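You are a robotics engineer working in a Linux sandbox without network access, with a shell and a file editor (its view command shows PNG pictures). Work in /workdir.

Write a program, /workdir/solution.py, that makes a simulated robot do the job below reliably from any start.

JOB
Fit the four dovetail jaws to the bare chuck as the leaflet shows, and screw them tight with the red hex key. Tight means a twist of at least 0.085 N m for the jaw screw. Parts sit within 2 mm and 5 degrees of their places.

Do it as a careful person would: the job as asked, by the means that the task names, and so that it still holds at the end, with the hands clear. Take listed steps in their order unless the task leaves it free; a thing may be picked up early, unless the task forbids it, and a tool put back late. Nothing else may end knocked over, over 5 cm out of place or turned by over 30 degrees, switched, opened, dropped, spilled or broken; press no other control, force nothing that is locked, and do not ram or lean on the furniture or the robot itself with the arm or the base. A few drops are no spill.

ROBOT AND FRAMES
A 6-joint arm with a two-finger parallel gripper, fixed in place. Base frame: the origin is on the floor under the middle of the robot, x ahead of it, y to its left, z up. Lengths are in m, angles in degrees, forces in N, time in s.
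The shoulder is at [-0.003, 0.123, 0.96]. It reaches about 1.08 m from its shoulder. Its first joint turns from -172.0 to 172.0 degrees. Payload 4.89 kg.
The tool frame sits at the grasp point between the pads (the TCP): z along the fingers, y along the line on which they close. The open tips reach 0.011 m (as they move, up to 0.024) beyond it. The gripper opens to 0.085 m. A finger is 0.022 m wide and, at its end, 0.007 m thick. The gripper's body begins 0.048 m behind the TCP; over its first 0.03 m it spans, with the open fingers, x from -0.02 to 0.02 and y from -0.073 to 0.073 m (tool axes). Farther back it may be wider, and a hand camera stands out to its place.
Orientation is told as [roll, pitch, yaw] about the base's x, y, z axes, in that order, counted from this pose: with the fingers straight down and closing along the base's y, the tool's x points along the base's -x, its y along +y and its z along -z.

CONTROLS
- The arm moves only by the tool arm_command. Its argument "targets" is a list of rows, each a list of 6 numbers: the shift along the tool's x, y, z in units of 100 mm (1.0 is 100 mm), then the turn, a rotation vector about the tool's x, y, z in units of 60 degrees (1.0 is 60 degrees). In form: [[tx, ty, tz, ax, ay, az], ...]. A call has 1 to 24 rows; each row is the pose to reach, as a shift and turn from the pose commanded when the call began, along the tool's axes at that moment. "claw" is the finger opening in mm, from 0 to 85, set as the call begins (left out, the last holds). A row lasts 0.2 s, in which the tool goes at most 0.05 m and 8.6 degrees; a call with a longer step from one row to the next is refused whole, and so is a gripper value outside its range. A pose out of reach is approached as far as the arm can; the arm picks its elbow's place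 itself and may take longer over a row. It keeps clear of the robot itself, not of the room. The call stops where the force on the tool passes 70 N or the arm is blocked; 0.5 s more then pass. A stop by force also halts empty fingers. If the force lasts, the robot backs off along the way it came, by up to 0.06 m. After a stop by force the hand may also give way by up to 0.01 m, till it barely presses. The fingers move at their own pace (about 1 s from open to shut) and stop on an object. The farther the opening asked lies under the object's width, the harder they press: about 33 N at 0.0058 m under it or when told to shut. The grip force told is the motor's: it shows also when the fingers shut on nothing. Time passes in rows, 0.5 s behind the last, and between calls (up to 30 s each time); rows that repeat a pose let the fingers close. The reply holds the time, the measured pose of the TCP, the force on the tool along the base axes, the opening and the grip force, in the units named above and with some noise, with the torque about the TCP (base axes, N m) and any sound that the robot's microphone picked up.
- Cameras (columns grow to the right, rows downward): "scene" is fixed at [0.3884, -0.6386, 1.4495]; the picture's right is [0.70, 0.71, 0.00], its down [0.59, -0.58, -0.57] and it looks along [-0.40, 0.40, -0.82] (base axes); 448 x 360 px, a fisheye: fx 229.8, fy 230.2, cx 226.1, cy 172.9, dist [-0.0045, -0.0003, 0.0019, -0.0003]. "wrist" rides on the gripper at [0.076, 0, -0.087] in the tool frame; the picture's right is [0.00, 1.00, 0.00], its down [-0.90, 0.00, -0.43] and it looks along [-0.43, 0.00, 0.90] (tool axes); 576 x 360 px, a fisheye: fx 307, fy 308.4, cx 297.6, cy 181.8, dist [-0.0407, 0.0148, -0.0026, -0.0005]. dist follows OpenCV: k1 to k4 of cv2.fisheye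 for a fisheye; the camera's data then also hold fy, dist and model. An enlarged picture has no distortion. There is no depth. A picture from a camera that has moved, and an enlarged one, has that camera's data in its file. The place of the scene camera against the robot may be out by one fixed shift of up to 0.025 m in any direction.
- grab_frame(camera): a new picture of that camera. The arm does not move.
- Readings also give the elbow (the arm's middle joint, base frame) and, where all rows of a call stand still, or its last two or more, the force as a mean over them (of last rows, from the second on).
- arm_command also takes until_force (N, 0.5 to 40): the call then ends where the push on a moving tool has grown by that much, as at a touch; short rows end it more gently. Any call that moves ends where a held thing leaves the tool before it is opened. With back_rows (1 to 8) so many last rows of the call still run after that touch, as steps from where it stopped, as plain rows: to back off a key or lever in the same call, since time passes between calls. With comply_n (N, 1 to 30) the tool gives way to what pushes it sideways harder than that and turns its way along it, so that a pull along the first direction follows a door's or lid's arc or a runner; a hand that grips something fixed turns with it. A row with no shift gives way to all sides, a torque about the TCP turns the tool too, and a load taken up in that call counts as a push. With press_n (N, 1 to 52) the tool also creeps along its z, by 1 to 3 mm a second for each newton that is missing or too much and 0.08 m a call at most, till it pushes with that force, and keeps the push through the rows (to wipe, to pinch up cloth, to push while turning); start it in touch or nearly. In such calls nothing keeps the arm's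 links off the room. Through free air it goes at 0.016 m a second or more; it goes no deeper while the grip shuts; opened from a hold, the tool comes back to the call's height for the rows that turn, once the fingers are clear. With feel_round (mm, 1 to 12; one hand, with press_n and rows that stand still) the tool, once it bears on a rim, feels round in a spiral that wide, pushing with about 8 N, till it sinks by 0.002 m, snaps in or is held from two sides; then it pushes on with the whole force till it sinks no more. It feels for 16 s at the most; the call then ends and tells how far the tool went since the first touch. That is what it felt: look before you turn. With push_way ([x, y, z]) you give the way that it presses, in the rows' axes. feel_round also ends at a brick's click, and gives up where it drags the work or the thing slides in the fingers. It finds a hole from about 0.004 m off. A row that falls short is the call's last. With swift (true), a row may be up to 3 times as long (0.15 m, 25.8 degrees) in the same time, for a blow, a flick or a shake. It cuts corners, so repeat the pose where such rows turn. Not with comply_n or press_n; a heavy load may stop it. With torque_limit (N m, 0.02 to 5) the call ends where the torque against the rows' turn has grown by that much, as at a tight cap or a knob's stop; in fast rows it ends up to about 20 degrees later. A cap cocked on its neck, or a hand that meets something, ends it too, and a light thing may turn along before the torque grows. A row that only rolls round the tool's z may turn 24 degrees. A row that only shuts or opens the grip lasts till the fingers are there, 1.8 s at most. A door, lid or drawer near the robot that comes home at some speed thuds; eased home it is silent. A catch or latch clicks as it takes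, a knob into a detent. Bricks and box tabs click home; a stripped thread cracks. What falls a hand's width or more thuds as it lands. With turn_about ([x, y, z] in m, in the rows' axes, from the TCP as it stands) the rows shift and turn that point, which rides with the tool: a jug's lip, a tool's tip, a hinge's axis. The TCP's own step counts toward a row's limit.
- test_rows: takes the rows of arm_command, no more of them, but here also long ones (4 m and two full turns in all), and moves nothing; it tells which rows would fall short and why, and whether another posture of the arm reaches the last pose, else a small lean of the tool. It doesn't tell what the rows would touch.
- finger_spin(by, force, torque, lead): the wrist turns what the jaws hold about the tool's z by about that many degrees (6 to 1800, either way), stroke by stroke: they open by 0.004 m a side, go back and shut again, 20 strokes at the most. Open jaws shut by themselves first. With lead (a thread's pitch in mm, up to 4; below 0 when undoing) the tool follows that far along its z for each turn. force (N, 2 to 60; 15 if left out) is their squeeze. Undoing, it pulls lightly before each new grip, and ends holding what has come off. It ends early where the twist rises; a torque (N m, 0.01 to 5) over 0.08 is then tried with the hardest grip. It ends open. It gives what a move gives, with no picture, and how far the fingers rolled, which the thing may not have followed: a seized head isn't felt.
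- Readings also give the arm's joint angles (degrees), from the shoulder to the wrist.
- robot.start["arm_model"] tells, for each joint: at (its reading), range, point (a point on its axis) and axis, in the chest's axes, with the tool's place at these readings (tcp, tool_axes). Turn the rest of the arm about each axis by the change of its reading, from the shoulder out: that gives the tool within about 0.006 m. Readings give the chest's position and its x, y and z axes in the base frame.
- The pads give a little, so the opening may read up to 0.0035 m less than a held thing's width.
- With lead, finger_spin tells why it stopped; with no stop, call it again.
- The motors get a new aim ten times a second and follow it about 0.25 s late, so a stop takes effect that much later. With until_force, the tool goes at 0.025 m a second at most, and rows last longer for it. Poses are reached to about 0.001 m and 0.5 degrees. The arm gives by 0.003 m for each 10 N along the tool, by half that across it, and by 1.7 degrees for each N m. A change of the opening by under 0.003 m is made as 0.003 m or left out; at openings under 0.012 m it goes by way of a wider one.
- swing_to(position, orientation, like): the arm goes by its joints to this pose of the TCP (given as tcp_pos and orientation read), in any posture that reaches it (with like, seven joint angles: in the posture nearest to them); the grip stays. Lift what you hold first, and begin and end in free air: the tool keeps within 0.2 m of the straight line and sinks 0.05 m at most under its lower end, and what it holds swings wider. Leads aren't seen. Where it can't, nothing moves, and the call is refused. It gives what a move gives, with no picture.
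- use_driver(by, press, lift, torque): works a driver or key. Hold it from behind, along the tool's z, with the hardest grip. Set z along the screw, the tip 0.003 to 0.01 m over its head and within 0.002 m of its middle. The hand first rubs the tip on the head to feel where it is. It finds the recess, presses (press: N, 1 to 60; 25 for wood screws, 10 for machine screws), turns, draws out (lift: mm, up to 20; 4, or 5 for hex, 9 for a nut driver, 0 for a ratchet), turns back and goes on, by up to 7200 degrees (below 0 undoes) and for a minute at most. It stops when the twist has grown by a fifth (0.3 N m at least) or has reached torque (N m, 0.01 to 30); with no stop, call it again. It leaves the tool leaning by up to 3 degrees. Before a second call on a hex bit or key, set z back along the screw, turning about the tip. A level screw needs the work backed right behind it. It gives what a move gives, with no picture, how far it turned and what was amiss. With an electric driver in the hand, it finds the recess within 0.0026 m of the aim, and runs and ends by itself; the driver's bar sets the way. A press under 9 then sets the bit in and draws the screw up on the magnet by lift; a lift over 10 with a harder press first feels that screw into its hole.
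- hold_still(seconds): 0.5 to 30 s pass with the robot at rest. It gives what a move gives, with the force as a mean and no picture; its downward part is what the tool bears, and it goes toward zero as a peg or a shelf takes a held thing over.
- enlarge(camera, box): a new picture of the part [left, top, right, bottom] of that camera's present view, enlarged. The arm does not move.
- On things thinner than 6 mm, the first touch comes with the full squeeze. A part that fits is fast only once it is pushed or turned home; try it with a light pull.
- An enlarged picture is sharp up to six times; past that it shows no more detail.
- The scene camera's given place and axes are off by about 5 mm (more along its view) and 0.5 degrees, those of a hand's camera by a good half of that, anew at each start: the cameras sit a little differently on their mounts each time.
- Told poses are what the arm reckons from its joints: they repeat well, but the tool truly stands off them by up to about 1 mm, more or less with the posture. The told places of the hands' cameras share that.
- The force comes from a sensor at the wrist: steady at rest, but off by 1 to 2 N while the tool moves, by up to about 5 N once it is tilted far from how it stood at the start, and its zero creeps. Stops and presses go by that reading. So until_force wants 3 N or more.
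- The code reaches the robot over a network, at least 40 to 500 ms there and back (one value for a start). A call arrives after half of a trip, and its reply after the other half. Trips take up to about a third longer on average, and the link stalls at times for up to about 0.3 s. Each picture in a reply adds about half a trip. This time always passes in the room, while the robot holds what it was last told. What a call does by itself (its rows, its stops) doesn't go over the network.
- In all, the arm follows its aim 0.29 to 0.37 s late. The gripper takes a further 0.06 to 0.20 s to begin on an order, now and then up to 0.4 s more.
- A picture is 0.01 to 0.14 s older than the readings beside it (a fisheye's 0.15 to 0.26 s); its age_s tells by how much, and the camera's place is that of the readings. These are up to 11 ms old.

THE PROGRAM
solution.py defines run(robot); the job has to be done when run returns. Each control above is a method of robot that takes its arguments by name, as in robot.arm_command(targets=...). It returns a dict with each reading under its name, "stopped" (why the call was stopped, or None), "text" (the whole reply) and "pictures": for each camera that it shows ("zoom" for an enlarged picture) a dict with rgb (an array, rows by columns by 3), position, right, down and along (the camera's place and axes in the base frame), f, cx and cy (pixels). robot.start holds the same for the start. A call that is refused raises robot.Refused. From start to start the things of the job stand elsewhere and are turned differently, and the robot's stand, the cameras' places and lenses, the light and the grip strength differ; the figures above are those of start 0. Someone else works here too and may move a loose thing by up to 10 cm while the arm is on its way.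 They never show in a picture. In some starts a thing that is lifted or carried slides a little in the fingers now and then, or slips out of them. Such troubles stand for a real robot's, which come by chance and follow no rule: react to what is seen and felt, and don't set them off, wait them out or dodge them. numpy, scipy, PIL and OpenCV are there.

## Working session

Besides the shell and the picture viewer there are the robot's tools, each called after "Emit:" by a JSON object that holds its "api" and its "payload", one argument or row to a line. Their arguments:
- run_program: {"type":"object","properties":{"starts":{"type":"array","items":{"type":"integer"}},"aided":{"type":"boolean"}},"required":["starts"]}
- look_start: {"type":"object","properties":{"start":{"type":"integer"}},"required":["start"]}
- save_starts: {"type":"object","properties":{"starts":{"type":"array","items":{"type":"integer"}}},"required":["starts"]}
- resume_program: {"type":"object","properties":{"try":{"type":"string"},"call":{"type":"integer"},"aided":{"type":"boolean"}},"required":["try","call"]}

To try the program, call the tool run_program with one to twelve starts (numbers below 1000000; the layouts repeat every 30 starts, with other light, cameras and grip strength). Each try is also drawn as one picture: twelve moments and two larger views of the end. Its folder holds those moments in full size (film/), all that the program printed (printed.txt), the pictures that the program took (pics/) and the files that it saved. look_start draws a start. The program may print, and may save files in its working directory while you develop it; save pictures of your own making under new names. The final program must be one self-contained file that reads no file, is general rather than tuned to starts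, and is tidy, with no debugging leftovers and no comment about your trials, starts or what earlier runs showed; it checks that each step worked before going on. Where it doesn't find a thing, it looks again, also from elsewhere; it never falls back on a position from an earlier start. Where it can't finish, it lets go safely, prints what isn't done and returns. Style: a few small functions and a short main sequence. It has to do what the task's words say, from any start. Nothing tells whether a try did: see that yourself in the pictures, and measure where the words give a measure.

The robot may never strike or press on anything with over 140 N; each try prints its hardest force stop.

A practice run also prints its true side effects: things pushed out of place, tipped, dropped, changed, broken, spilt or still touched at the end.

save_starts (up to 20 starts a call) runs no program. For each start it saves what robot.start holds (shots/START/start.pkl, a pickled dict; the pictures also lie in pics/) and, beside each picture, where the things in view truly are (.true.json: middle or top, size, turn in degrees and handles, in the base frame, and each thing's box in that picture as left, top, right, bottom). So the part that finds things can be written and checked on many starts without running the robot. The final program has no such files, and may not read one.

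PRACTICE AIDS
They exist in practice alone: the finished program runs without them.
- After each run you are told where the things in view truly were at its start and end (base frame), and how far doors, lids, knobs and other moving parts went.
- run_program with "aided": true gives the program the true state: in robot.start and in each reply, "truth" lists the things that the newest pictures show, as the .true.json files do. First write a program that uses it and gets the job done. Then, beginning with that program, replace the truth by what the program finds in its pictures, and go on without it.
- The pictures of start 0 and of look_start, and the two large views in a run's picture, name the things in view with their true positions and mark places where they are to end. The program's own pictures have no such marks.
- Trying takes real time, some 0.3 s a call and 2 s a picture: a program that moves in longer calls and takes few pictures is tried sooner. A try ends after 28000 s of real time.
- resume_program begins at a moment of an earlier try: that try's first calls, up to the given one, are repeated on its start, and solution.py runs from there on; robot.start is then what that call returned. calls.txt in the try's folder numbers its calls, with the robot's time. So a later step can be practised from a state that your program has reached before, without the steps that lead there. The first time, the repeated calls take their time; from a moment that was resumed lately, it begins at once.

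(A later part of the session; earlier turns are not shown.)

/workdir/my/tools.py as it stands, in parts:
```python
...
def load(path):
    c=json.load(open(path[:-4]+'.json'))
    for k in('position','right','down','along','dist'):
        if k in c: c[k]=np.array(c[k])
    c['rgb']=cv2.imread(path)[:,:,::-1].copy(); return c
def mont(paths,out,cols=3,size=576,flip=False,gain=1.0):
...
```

```bash
cd /workdir; ls; ls my runs; cat my/lib0.py
```

```text
my
pics
runs
shots
solution.py
start0
my:
cal2.py
collect.py
geo1.py
geo2.py
geo3.py
lib0.py
mont0.png
mont1.png
monts.png
tools.py
v.png
v2.png
x.npy

runs:
002_start1
003_start0
004_start0
005_start0
006_start0
007_start0
008_start0
009_start1
009_start10
009_start13
009_start15
009_start16
009_start17
009_start19
009_start2
009_start3
009_start5
009_start7
009_start9
010_start1
011_start1
012_start10
012_start13
012_start15
012_start16
012_start17
012_start2
012_start3
012_start5
012_start7
012_start9
import numpy as np, cv2, pickle
from scipy.spatial.transform import Rotation as Rot
R0 = np.diag([-1.0, 1.0, -1.0])
def rpy(r=0,p=0,y=0): return Rot.from_euler('xyz',[r,p,y],degrees=True).as_matrix() @ R0
class Arm:
    def __init__(s, robot):
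        s.r=robot; s.take(robot.start); s.sync(); s.n=0
    def take(s, rep):
        if 'tcp_pos' not in rep: return rep
        s.last=rep
        s.p=np.array(rep['tcp_pos']); s.R=rpy(*rep['orientation']); return rep
    def sync(s): s.cp=s.p.copy(); s.cR=s.R.copy()
    def rows(s,p,R,step=0.04,ang=7.5):
        d=s.cR.T@(np.array(p)-s.cp); w=Rot.from_matrix(s.cR.T@R).as_rotvec(degrees=True)
        n=int(max(1,np.ceil(np.linalg.norm(d)/step),np.ceil(np.linalg.norm(w)/ang)))
        return [list(d*10*k/n)+list(w/60*k/n) for k in range(1,n+1)]
    def go(s,p,R=None,step=0.04,ang=7.5,hold=0,**kw):
        R=s.cR if R is None else R
        while True:
            rows=s.rows(p,R,step,ang)
            more=len(rows)>24
            rows=rows[:24]
            if not more: rows=(rows+[rows[-1]]*hold)[:24]
            rep=s.take(s.r.arm_command(targets=[[float(v) for v in r] for r in rows],**kw))
            e=np.array(rows[-1]); s.cp=s.cp+s.cR@e[:3]/10; s.cR=s.cR@Rot.from_rotvec(e[3:]*60,degrees=True).as_matrix()
            if rep['stopped']:
                print('STOP',rep['stopped']); s.sync(); return rep
            if np.linalg.norm(s.p-s.cp)>0.003:
                print('SHORT',rep['text'].split(chr(10))[8:]); s.sync(); return rep
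            if not more: return rep
    def show(s,tag=''):
        r=s.last
        print(tag,'t',r['time'],'p',r['tcp_pos'],'o',r['orientation'],'err',np.round((s.p-s.cp)*1000,1),'F',r['wrist_force'],'T',r['wrist_torque'],'w',r['grip_width'],'g',r['grasp_force'],'j',r['joint angles'])
CAM=np.array([0.076,0,-0.087])
def project(c,P):
    d=np.asarray(P,float)-c['position']; x,y,z=d@c['right'],d@c['down'],d@c['along']
    if c.get('model')=='fisheye':
        r=np.hypot(x,y)+1e-12; t=np.arctan2(r,z); k=c['dist']; td=t*(1+k[0]*t**2+k[1]*t**4+k[2]*t**6+k[3]*t**8)
        return np.stack([c['cx']+c['f']*td*x/r,c['cy']+c['fy']*td*y/r],-1)
    return np.stack([c['cx']+c['f']*x/z,c['cy']+c['f']*y/z],-1)
def rays(c,uv):
    uv=np.asarray(uv,float); x=(uv[...,0]-c['cx'])/c['f']; y=(uv[...,1]-c['cy'])/c.get('fy',c['f'])
    if c.get('model')=='fisheye':
        td=np.hypot(x,y)+1e-12; t=td.copy(); k=c['dist']
        for _ in range(8): t=td/(1+k[0]*t**2+k[1]*t**4+k[2]*t**6+k[3]*t**8)
        x,y,z=np.sin(t)*x/td,np.sin(t)*y/td,np.cos(t)
    else: z=np.ones_like(x)
    d=x[...,None]*np.array(c['right'])+y[...,None]*np.array(c['down'])+z[...,None]*np.array(c['along'])
    return d/np.linalg.norm(d,axis=-1,keepdims=True)
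def onplane(c,uv,z):
    d=rays(c,uv); return c['position']+d*((z-c['position'][2])/d[...,2])[...,None]
def zoom(robot,P,half,c=None):
    c=c or robot.grab_frame(camera='wrist')['pictures']['wrist']
    u,v=project(c,P); h=max(48,half/np.linalg.norm(np.array(P)-c['position'])*c['f'])
    return robot.enlarge(camera='wrist',box=[int(max(0,u-h)),int(max(0,v-h)),int(min(576,u+h)),int(min(360,v+h))])['pictures']['zoom']
def lookpose(P,dist,yaw=0,pitch=0):
    R=rpy(0,pitch,yaw); al=R@np.array([-0.43,0,0.903]); return np.array(P)-al*dist-R@CAM,R
def wrist_cam(a):
    R=a.R
    return dict(position=a.p+R@CAM,right=R@[0,1,0.],down=R@[-.903,0,-.43],along=R@[-.43,0,.903],f=307.,fy=308.4,cx=297.6,cy=181.8,dist=[-0.0407,0.0148,-0.0026,-0.0005],model='fisheye')
def snap(a,P,half): return zoom(a.r,P,half,wrist_cam(a))
def fine(a,p,R,n=2,tag='fine'):
    a.go(p,R,hold=1)
    for _ in range(n):
        a.show(tag)
        a.go(a.cp+(p-a.p),(R@a.R.T)@a.cR,hold=1)
    a.show(tag)
def dirv(deg): return np.array([np.cos(np.radians(deg)),np.sin(np.radians(deg)),0])
def tr(a,name): print([(t['centre'],t['yaw'],t['tilt'],t['foot_top_z']) for t in a.last.get('truth',[]) if name in t['name']])
UP=np.array([0,0,1.])
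def sample(img,uv):
    uv=np.asarray(uv,np.float32); sh=uv.shape[:-1]
    if uv.ndim==2: uv=uv[None]
    out=cv2.remap(img,uv[...,0],uv[...,1],cv2.INTER_LINEAR,borderMode=cv2.BORDER_REPLICATE)
    return out.reshape(sh+img.shape[2:])
def grid(centre,half,res,z):
    s=np.arange(-half,half+res/2,res); X,Y=np.meshgrid(centre[0]+s,centre[1]+s,indexing='ij')
    return np.stack([X,Y,np.full_like(X,z)],-1)
def spot_chuck(c):
    res=0.003; P=grid(c['position'],0.9,res,0.816); uv=project(c,P)
    g=sample(c['rgb'].mean(2).astype(np.float32),uv); g=np.log(g+10)
    inside=(uv[...,0]>0)&(uv[...,0]<575)&(uv[...,1]>0)&(uv[...,1]<359)
    s=np.arange(-16,17)*res; X,Y=np.meshgrid(s,s,indexing='ij'); r=np.hypot(X,Y); ring=((r>0.017)&(r<0.046)).astype(np.float32); n=ring.sum()
    f=lambda im,k: cv2.filter2D(im,-1,k.astype(np.float32))
    t=np.arctan2(Y,X); zm=lambda k: ring*(k-(k*ring).sum()/n); cs,sn=f(g,-zm(np.cos(4*t))),f(g,-zm(np.sin(4*t)))
    var=f(g*g,ring)-f(g,ring)**2/n
    score=np.hypot(cs,sn)/np.sqrt((np.maximum(var,0)+n*0.08**2)*n/2)*(f(inside.astype(np.float32),ring)>n-1)
    out=[]
    for _ in range(2):
        i,j=np.unravel_index(score.argmax(),score.shape); out.append((float(score[i,j]),P[i,j],np.degrees(np.arctan2(sn[i,j],cs[i,j]))/4))
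        score[max(0,i-12):i+13,max(0,j-12):j+13]=0
    return out

def spot_chuck(c,centre=None,half=0.9,res=0.003,n_best=3):
    P=grid(c['position'] if centre is None else centre,half,res,0.816); uv=project(c,P); H,W=c['rgb'].shape[:2]
    g=sample(c['rgb'].mean(2).astype(np.float32),uv); g=np.log(g+10)
    inside=((uv[...,0]>0)&(uv[...,0]<W-1)&(uv[...,1]>0)&(uv[...,1]<H-1)).astype(np.float32)
    k=int(0.048/res); s=np.arange(-k,k+1)*res; X,Y=np.meshgrid(s,s,indexing='ij'); r=np.hypot(X,Y); disc=(r<0.046).astype(np.float32); n=disc.sum()
    f=lambda im,k: cv2.filter2D(im,-1,k.astype(np.float32))
    sd=np.sqrt(np.maximum(f(g*g,disc)-f(g,disc)**2/n,0)+n*0.06**2); S=[]; yaws=np.arange(0,90,6)
    for y in np.radians(yaws):
        u,v=np.abs(X*np.cos(y)+Y*np.sin(y)),np.abs(Y*np.cos(y)-X*np.sin(y))
        t=np.clip((np.minimum(u,v)-0.0098)/res+.5,0,1); t=disc*(t-(t*disc).sum()/n); S.append(f(g,t/np.linalg.norm(t))/sd)
    S=np.array(S); score=S.max(0)*(f(inside,disc)>n-1); out=[]
    for _ in range(n_best):
        i,j=np.unravel_index(score.argmax(),score.shape); out.append((float(score[i,j]),P[i,j].copy(),float(yaws[S[:,i,j].argmax()])))
        score[np.linalg.norm(P-P[i,j],axis=-1)<0.04]=0
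    return out
```

```bash
cd /workdir; cat my/collect.py; cat my/tools.py; cat my/geo1.py; cat my/geo2.py
```

```text
def run(robot):
    a=Arm(robot); out=[]
    def keep(tag,rep):
        a.take(rep); c=rep['pictures'].get('zoom') or rep['pictures']['wrist']
        out.append(dict(tag=tag,zoom=c,p=a.p,R=a.R,w=a.last['grip_width'],j=a.last['joint angles'],truth=rep.get('truth'))); return c
    def full(tag): return keep(tag,robot.grab_frame(camera='wrist'))
    def zm(tag,P,half):
        c=wrist_cam(a); u,v=project(c,P); h=max(48,half/np.linalg.norm(np.array(P)-c['position'])*c['f'])
        return keep(tag,robot.enlarge(camera='wrist',box=[int(max(0,u-h)),int(max(0,v-h)),int(min(576,u+h)),int(min(360,v+h))]))
    p=a.p.copy(); p[2]=1.15; C=None
    for y in (0,35,-35,70):
        a.go(p,rpy(0,0,y),claw=85,hold=1)
        c=full('survey'); cand=spot_chuck(c); print(y,[(round(s,2),np.round(p[:2],3).tolist(),round(float(y),1)) for s,p,y in cand])
        s,Q,yaw=cand[0]
        if s>0.72:
            s,Q,yaw=spot_chuck(zm('verify',Q,0.08),Q,0.07,0.0015)[0]; print('verify',round(s,2),Q.round(3),yaw)
            if s>0.7: C=Q; break
    if C is None:
        pickle.dump(out,open('data.pkl','wb')); return
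    az=np.degrees(np.arctan2(C[1],C[0])); yaw+=90*round((az-yaw)/90)
    C[2]=0; X,Y=dirv(yaw),dirv(yaw+90); R=rpy(0,0,yaw)
    a.go(C-0.22*X+UP*1.10,R,hold=1); full('overA')
    a.go(C-0.0*X+UP*1.10,R,hold=1); full('overB'); a.show('overB')
    a.go(C-0.03*X+UP*0.98,R,hold=1); zm('chuck',C+UP*0.82,0.07)
    for y in (0,-90,90):
        a.go(C+UP*0.88,rpy(0,0,yaw+y),hold=1); zm('chuck',C+UP*0.83,0.075)
    a.go(C+UP*0.98,R)
    T={}
    for o in out:
        for t in o['truth']:
            if 'centre' in t: T[(t['name'],tuple(t['centre']))]=t
    for (n,P),t in T.items():
        P=np.array(P)
        if n=='dovetail jaw':
            g=P-Y*max(0,(P-C)@Y-0.17)-X*0.03; g[2]=0.90
            a.go(g,R,hold=1); zm('jaw',P,0.07)
    for (n,P),t in T.items():
        P=np.array(P)
        if n=='screw rack':
            a.go(np.r_[a.cp[:2],0.98]); a.go(np.r_[P[:2],0.98]-X*0.05,R,hold=1); zm('rack',P,0.15)
    pickle.dump(out,open('data.pkl','wb'))
import json,cv2,numpy as np,glob,sys
sys.path.insert(0,'/workdir/my')
from lib0 import *
def load(path):
    c=json.load(open(path[:-4]+'.json'))
    for k in('position','right','down','along','dist'):
        if k in c: c[k]=np.array(c[k])
    c['rgb']=cv2.imread(path)[:,:,::-1].copy(); return c
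def mont(paths,out,cols=3,size=576,flip=False,gain=1.0):
    ims=[]
    for p in paths:
        im=cv2.imread(p) if isinstance(p,str) else p
        if flip: im=im[::-1,::-1]
        s=size/max(im.shape[:2]); im=cv2.resize(im,None,fx=s,fy=s,interpolation=cv2.INTER_CUBIC if s>1 else cv2.INTER_AREA)
        im=np.clip(im*gain,0,255).astype(np.uint8)
        if isinstance(p,str): cv2.putText(im,p.split('/')[-1][:-4],(3,14),0,0.5,(0,255,255),1)
        ims.append(im)
    H=max(i.shape[0] for i in ims); t=[]
    for im in ims:
        o=np.zeros((H,size,3),np.uint8); o[:im.shape[0],:im.shape[1]]=im[:H,:size]; t.append(o)
    while len(t)%cols: t.append(t[0]*0)
    cv2.imwrite(out,np.vstack([np.hstack(t[i:i+cols]) for i in range(0,len(t),cols)]))
import sys; sys.path.insert(0,'my')
from tools import *
from scipy.optimize import least_squares
from scipy.ndimage import map_coordinates, gaussian_filter, gaussian_filter1d
d=pickle.load(open('runs/005_start0/data.pkl','rb'))
def fix(v,cal):
    c=dict(v['zoom']); R=v['R']; Q=R@Rot.from_rotvec(cal[3:6]).as_matrix()@R.T
    c['position']=c['position']+R@cal[:3]
    for k in('right','down','along'): c[k]=Q@c[k]
    if len(cal)>6: c['f']=c['f']*(1+cal[6])
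    return c
def Rz(a): return Rot.from_euler('z',a).as_matrix()
def search(img,uv,n,reach,pol=1,sig=1.2):
    s=np.arange(-reach,reach+.01,0.5); t=np.stack([-n[:,1],n[:,0]],1)
    prof=0
    for o in(-3,-1.5,0,1.5,3):
        P=uv[:,None]+n[:,None]*s[None,:,None]+t[:,None]*o
        prof=prof+map_coordinates(img,[P[...,1],P[...,0]],order=1,mode='nearest')/5
    g=gaussian_filter1d(prof,sig*2,axis=1,order=1)*2
    g=g*pol if pol else np.abs(g)
    i=np.clip(g.argmax(1),1,len(s)-2); k=np.arange(len(i)); a,b,c=g[k,i-1],g[k,i],g[k,i+1]
    off=s[i]+0.5*np.clip(0.5*(a-c)/(a-2*b+c-1e-9),-1,1)
    return off,b
if __name__=='__main__':
    # blobs: pins
    V=d[:10]; obs=[]
    for v in V[:1]+V[2:3]+V[7:9]:
        c=v['zoom']; g=gaussian_filter(c['rgb'].mean(2),3); print(c['rgb'].shape,c['f'])
    def tri(pairs):
        A=np.zeros((3,3));b=np.zeros(3)
        for i,(u,v) in pairs:
            c=d[i]['zoom']; H,W=c['rgb'].shape[:2]; s=max(H,W)/384
            r=rays(c,[W-1-u*s,H-1-v*s]); M=np.eye(3)-np.outer(r,r); A+=M; b+=M@c['position']
        return np.linalg.solve(A,b)
    print(tri([(0,(179,250)),(2,(948-768,264)),(3,(1331-1152,219))]))
    print(tri([(0,(180,50)),(2,(948-768,26)),(3,(1334-1152,91))]))
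    print(tri([(0,(66,141)),(2,(828-768,144)),(3,(1223-1152,145))]))
    print(tri([(0,(295,142)),(2,(1067-768,145)),(3,(1443-1152,146))]))
    print('pin',tri([(0,(107,135)),(2,(871-768,144)),(3,(1263-1152,135))]),tri([(0,(254,135)),(2,(1024-768,144)),(3,(1403-1152,136))]))
    print('corner',tri([(0,(157,27)),(3,(1313-1152,77))]),tri([(0,(205,27)),(3,(1356-1152,77))]))
    print('centre',tri([(0,(180,148)),(2,(948-768,145)),(3,(1333-1152,157))]))
import sys; sys.path.insert(0,'my')
from geo1 import *
V=d[:10]
names='cx cy yaw ztop h rin rout hw rhole'.split()
x0=np.array([0.78,0.1735,0,0.818,0.005,0.0135,0.051,0.009,0.011]+[0]*7)
def model(x,cam):
    cx,cy,yaw,zt,h,ri,ro,hw,rh=x[:9]; P=[];N=[]
    for k in range(4):
        R=Rz(yaw+k*np.pi/2); o=np.array([cx,cy,0]); cl=R.T@(cam-o)
        for sgn in(-1,1):
            z=zt-h if cl[1]*sgn>hw else zt
            for t in np.linspace(0.08,0.85,10): P.append(o+R@[ri+(ro-ri)*t,sgn*hw,z]); N.append(R@[1,0,0]*-sgn)
        z=zt-h if cl[0]<ri else zt
        for t in np.linspace(-.75,.75,6): P.append(o+R@[ri,t*hw,z]); N.append(R@[0,-1,0])
        z=zt-h if cl[0]>ro else zt
        for t in np.linspace(-.75,.75,6): P.append(o+R@[ro,t*hw,z]); N.append(R@[0,1,0])
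    return np.array(P),np.array(N)
def fit(V,x,free,verbose=True):
  x=x.copy()
  for reach in(10,6,3,3):
    M=[]
    for v in V:
        c=fix(v,x[9:]); P,T=model(x,v['zoom']['position']); uv=project(c,P); t=project(c,P+T*1e-4)-uv; t/=np.linalg.norm(t,axis=1)[:,None]
        n=np.stack([-t[:,1],t[:,0]],1); out=project(c,P+np.cross(T,[0,0,1])*1e-4)-uv; n*=np.sign((n*out).sum(1))[:,None]
        off,g=search(c['rgb'].mean(2),uv,n,reach); ok=(g>2)&(uv.min(1)>10)&(uv.max(1)<565)
        M.append((uv+n*off[:,None],n,ok))
    def res(y,split=False):
        z=x.copy(); z[free]=y; r=[]
        for v,(q,n,ok) in zip(V,M):
            r.append(((project(fix(v,z[9:]),model(z,v['zoom']['position'])[0])-q)*n).sum(1)[ok])
        return r if split else np.concatenate(r)
    s=least_squares(res,x[free],loss='soft_l1',f_scale=0.5,x_scale=1e-3); x[free]=s.x
  if verbose:
    print({k:round(v*1000,2) for k,v in zip(names,x)},'cal',np.round(x[9:12]*1000,2),np.round(np.degrees(x[12:15]),3),x[15]); print([ (len(r),round(float(np.median(abs(r))),2)) for r in res(s.x,True)])
  return x
if __name__=='__main__':
    x=fit(V,x0,[0,1,2,3,4,5,6,7,9,10,11,12,13,14])
    x2=fit(V,x,[0,1,2,3,4,5,6,7,9,10,11,12,13,14,15])
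    for v in V:
        y=fit([v],x,[0,1,2,3],False); print(v['j'],np.round((y-x)[:4]*1000,2))
    np.save('my/x.npy',x)
```

```bash
cd /workdir; cat > my/show.py <<'E'
import sys; sys.path.insert(0,'/workdir/my')
from tools import *
import pickle
def D(s):
    p={0:'runs/005_start0',1:'runs/011_start1'}.get(s,f'runs/012_start{s}')
    return pickle.load(open('/workdir/'+p+'/data.pkl','rb'))
E
python3 - <<'E'
import sys; sys.path.insert(0,'/workdir/my')
from show import *
ims=[]
for s in (1,2,3,5,7,9,10,13,15,17):
    d=D(s); print(s,[v['tag'] for v in d])
    for v in d:
        if v['tag'] in('overA',): ims.append(v['zoom']['rgb'][:,:,::-1].copy())
mont(ims,'my/v.png',cols=3,size=576)
E
```

```text
1 ['survey', 'survey', 'verify', 'overA', 'overB', 'chuck', 'chuck', 'chuck', 'chuck', 'jaw', 'jaw', 'jaw', 'jaw', 'rack']
2 ['survey', 'verify', 'overA', 'overB', 'chuck', 'chuck', 'chuck', 'chuck', 'jaw', 'jaw', 'jaw', 'jaw', 'rack']
3 ['survey', 'verify', 'survey', 'verify', 'overA', 'overB', 'chuck', 'chuck', 'chuck', 'chuck', 'jaw', 'jaw', 'jaw', 'jaw', 'rack']
5 ['survey', 'verify', 'overA', 'overB', 'chuck', 'chuck', 'chuck', 'chuck', 'jaw', 'jaw', 'jaw', 'jaw', 'rack']
7 ['survey', 'verify', 'overA', 'overB', 'chuck', 'chuck', 'chuck', 'chuck', 'jaw', 'jaw', 'jaw', 'jaw', 'rack']
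9 ['survey', 'verify', 'overA', 'overB', 'chuck', 'chuck', 'chuck', 'chuck', 'jaw', 'jaw', 'jaw', 'jaw', 'rack']
10 ['survey', 'verify', 'overA', 'overB', 'chuck', 'chuck', 'chuck', 'chuck', 'jaw', 'jaw', 'jaw', 'jaw', 'rack']
13 ['survey', 'verify', 'overA', 'overB', 'chuck', 'chuck', 'chuck', 'chuck', 'jaw', 'jaw', 'jaw', 'jaw', 'rack']
15 ['survey', 'verify', 'overA', 'overB', 'chuck', 'chuck', 'chuck', 'chuck', 'jaw', 'jaw', 'jaw', 'jaw', 'rack']
17 ['survey', 'verify', 'overA', 'overB', 'chuck', 'chuck', 'chuck', 'chuck', 'jaw', 'jaw', 'jaw', 'jaw', 'rack']
```

View /workdir/my/v.png

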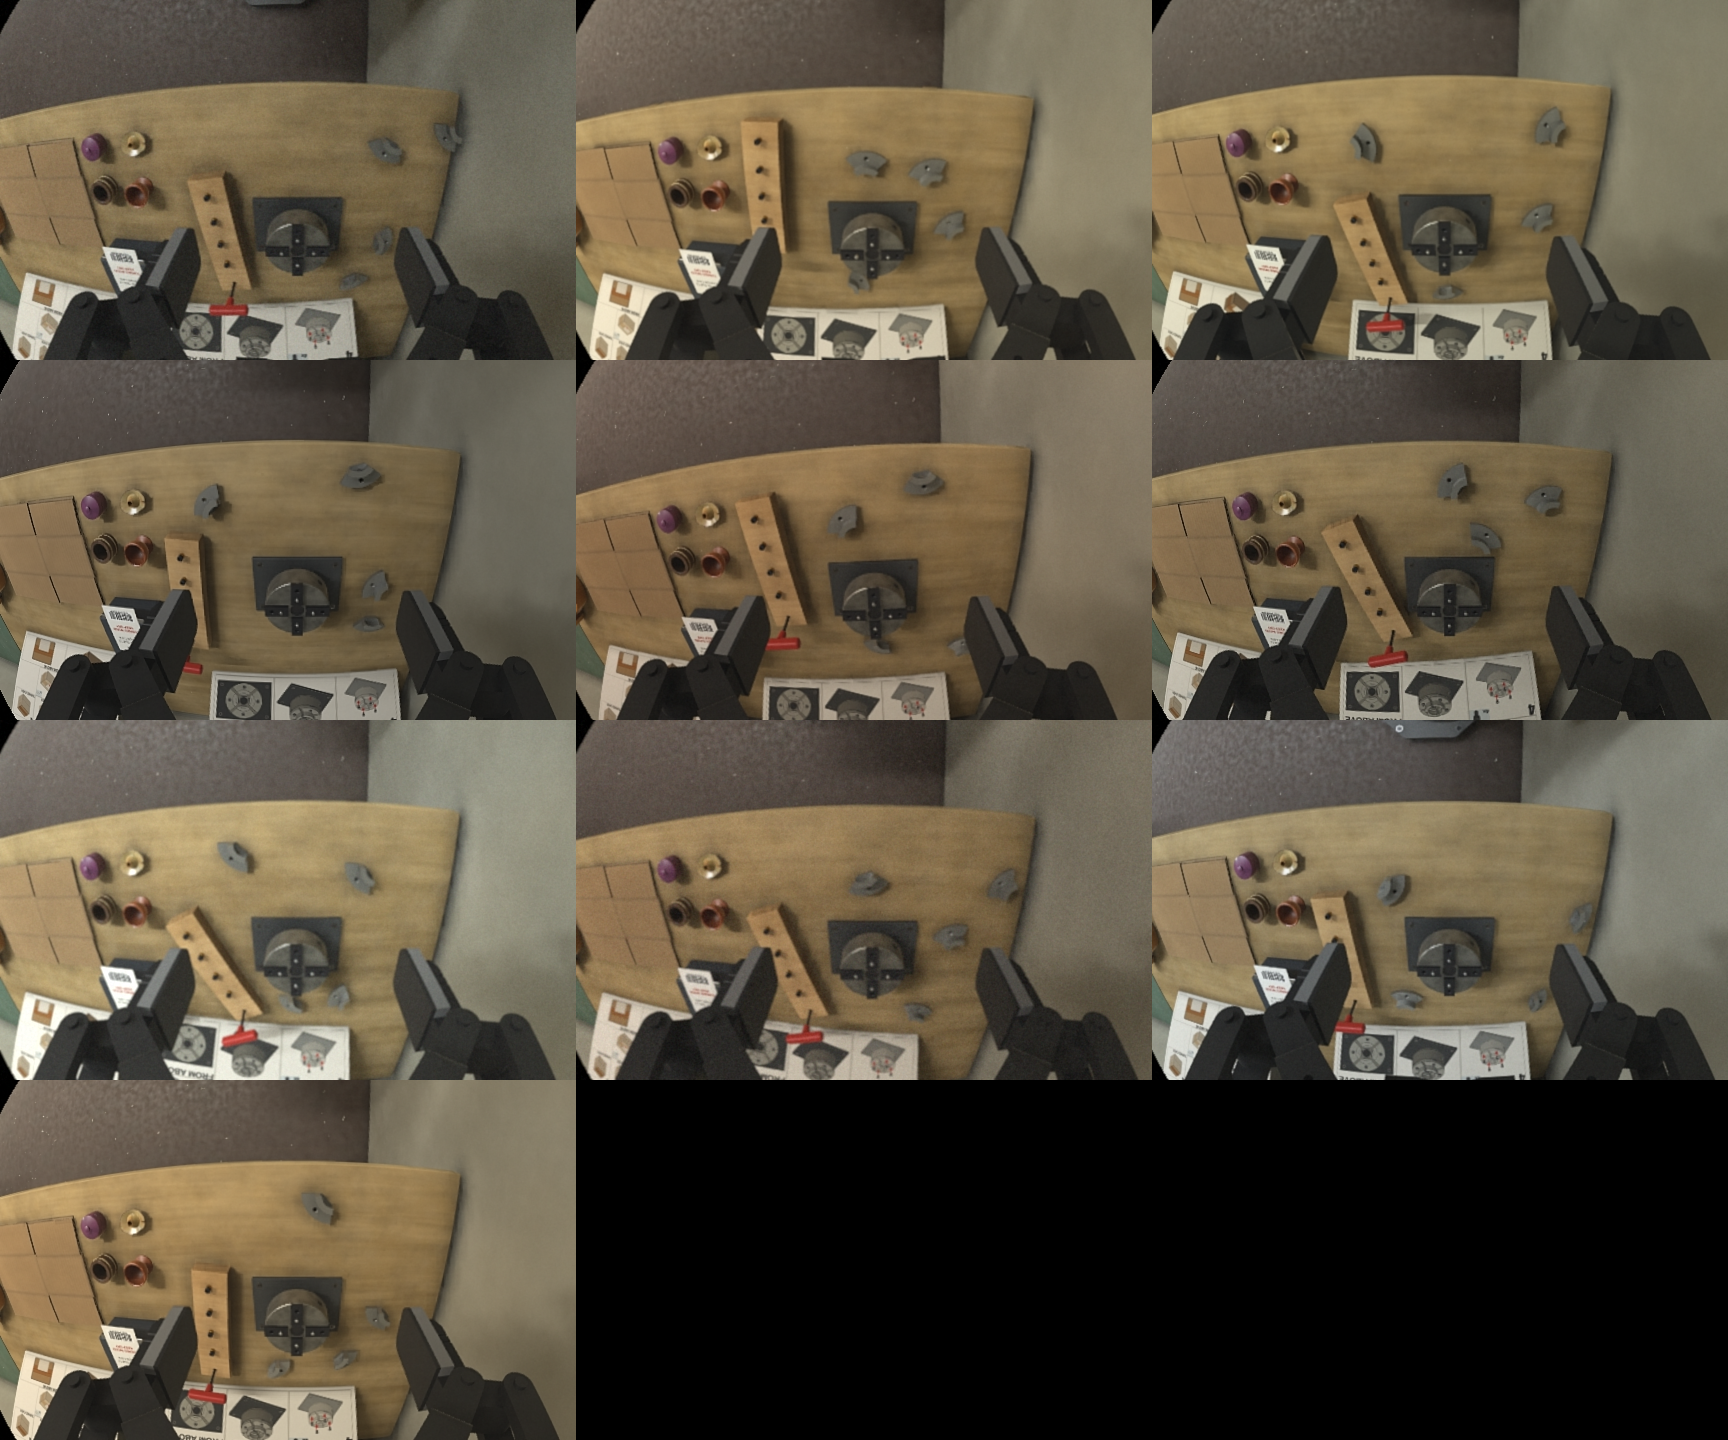

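```bash
cd /workdir; python3 - <<'E'
import sys; sys.path.insert(0,'/workdir/my')
from show import *
ims=[];im2=[];im3=[]
for s in (1,2,3,5,7,9,10,13,15,17):
    d=D(s)
    for v in d:
        if v['tag'] in('jaw',): ims.append(v['zoom']['rgb'][:,:,::-1].copy())
        if v['tag'] in('rack',): im2.append(v['zoom']['rgb'][:,:,::-1].copy())
        if v['tag'] in('overB',): im3.append(v['zoom']['rgb'][:,:,::-1].copy())
mont(ims,'my/v.png',cols=8,size=240)
mont(im2,'my/v2.png',cols=4,size=480)
mont(im3,'my/v3.png',cols=3,size=576)
E
```

```text
(no output)
```

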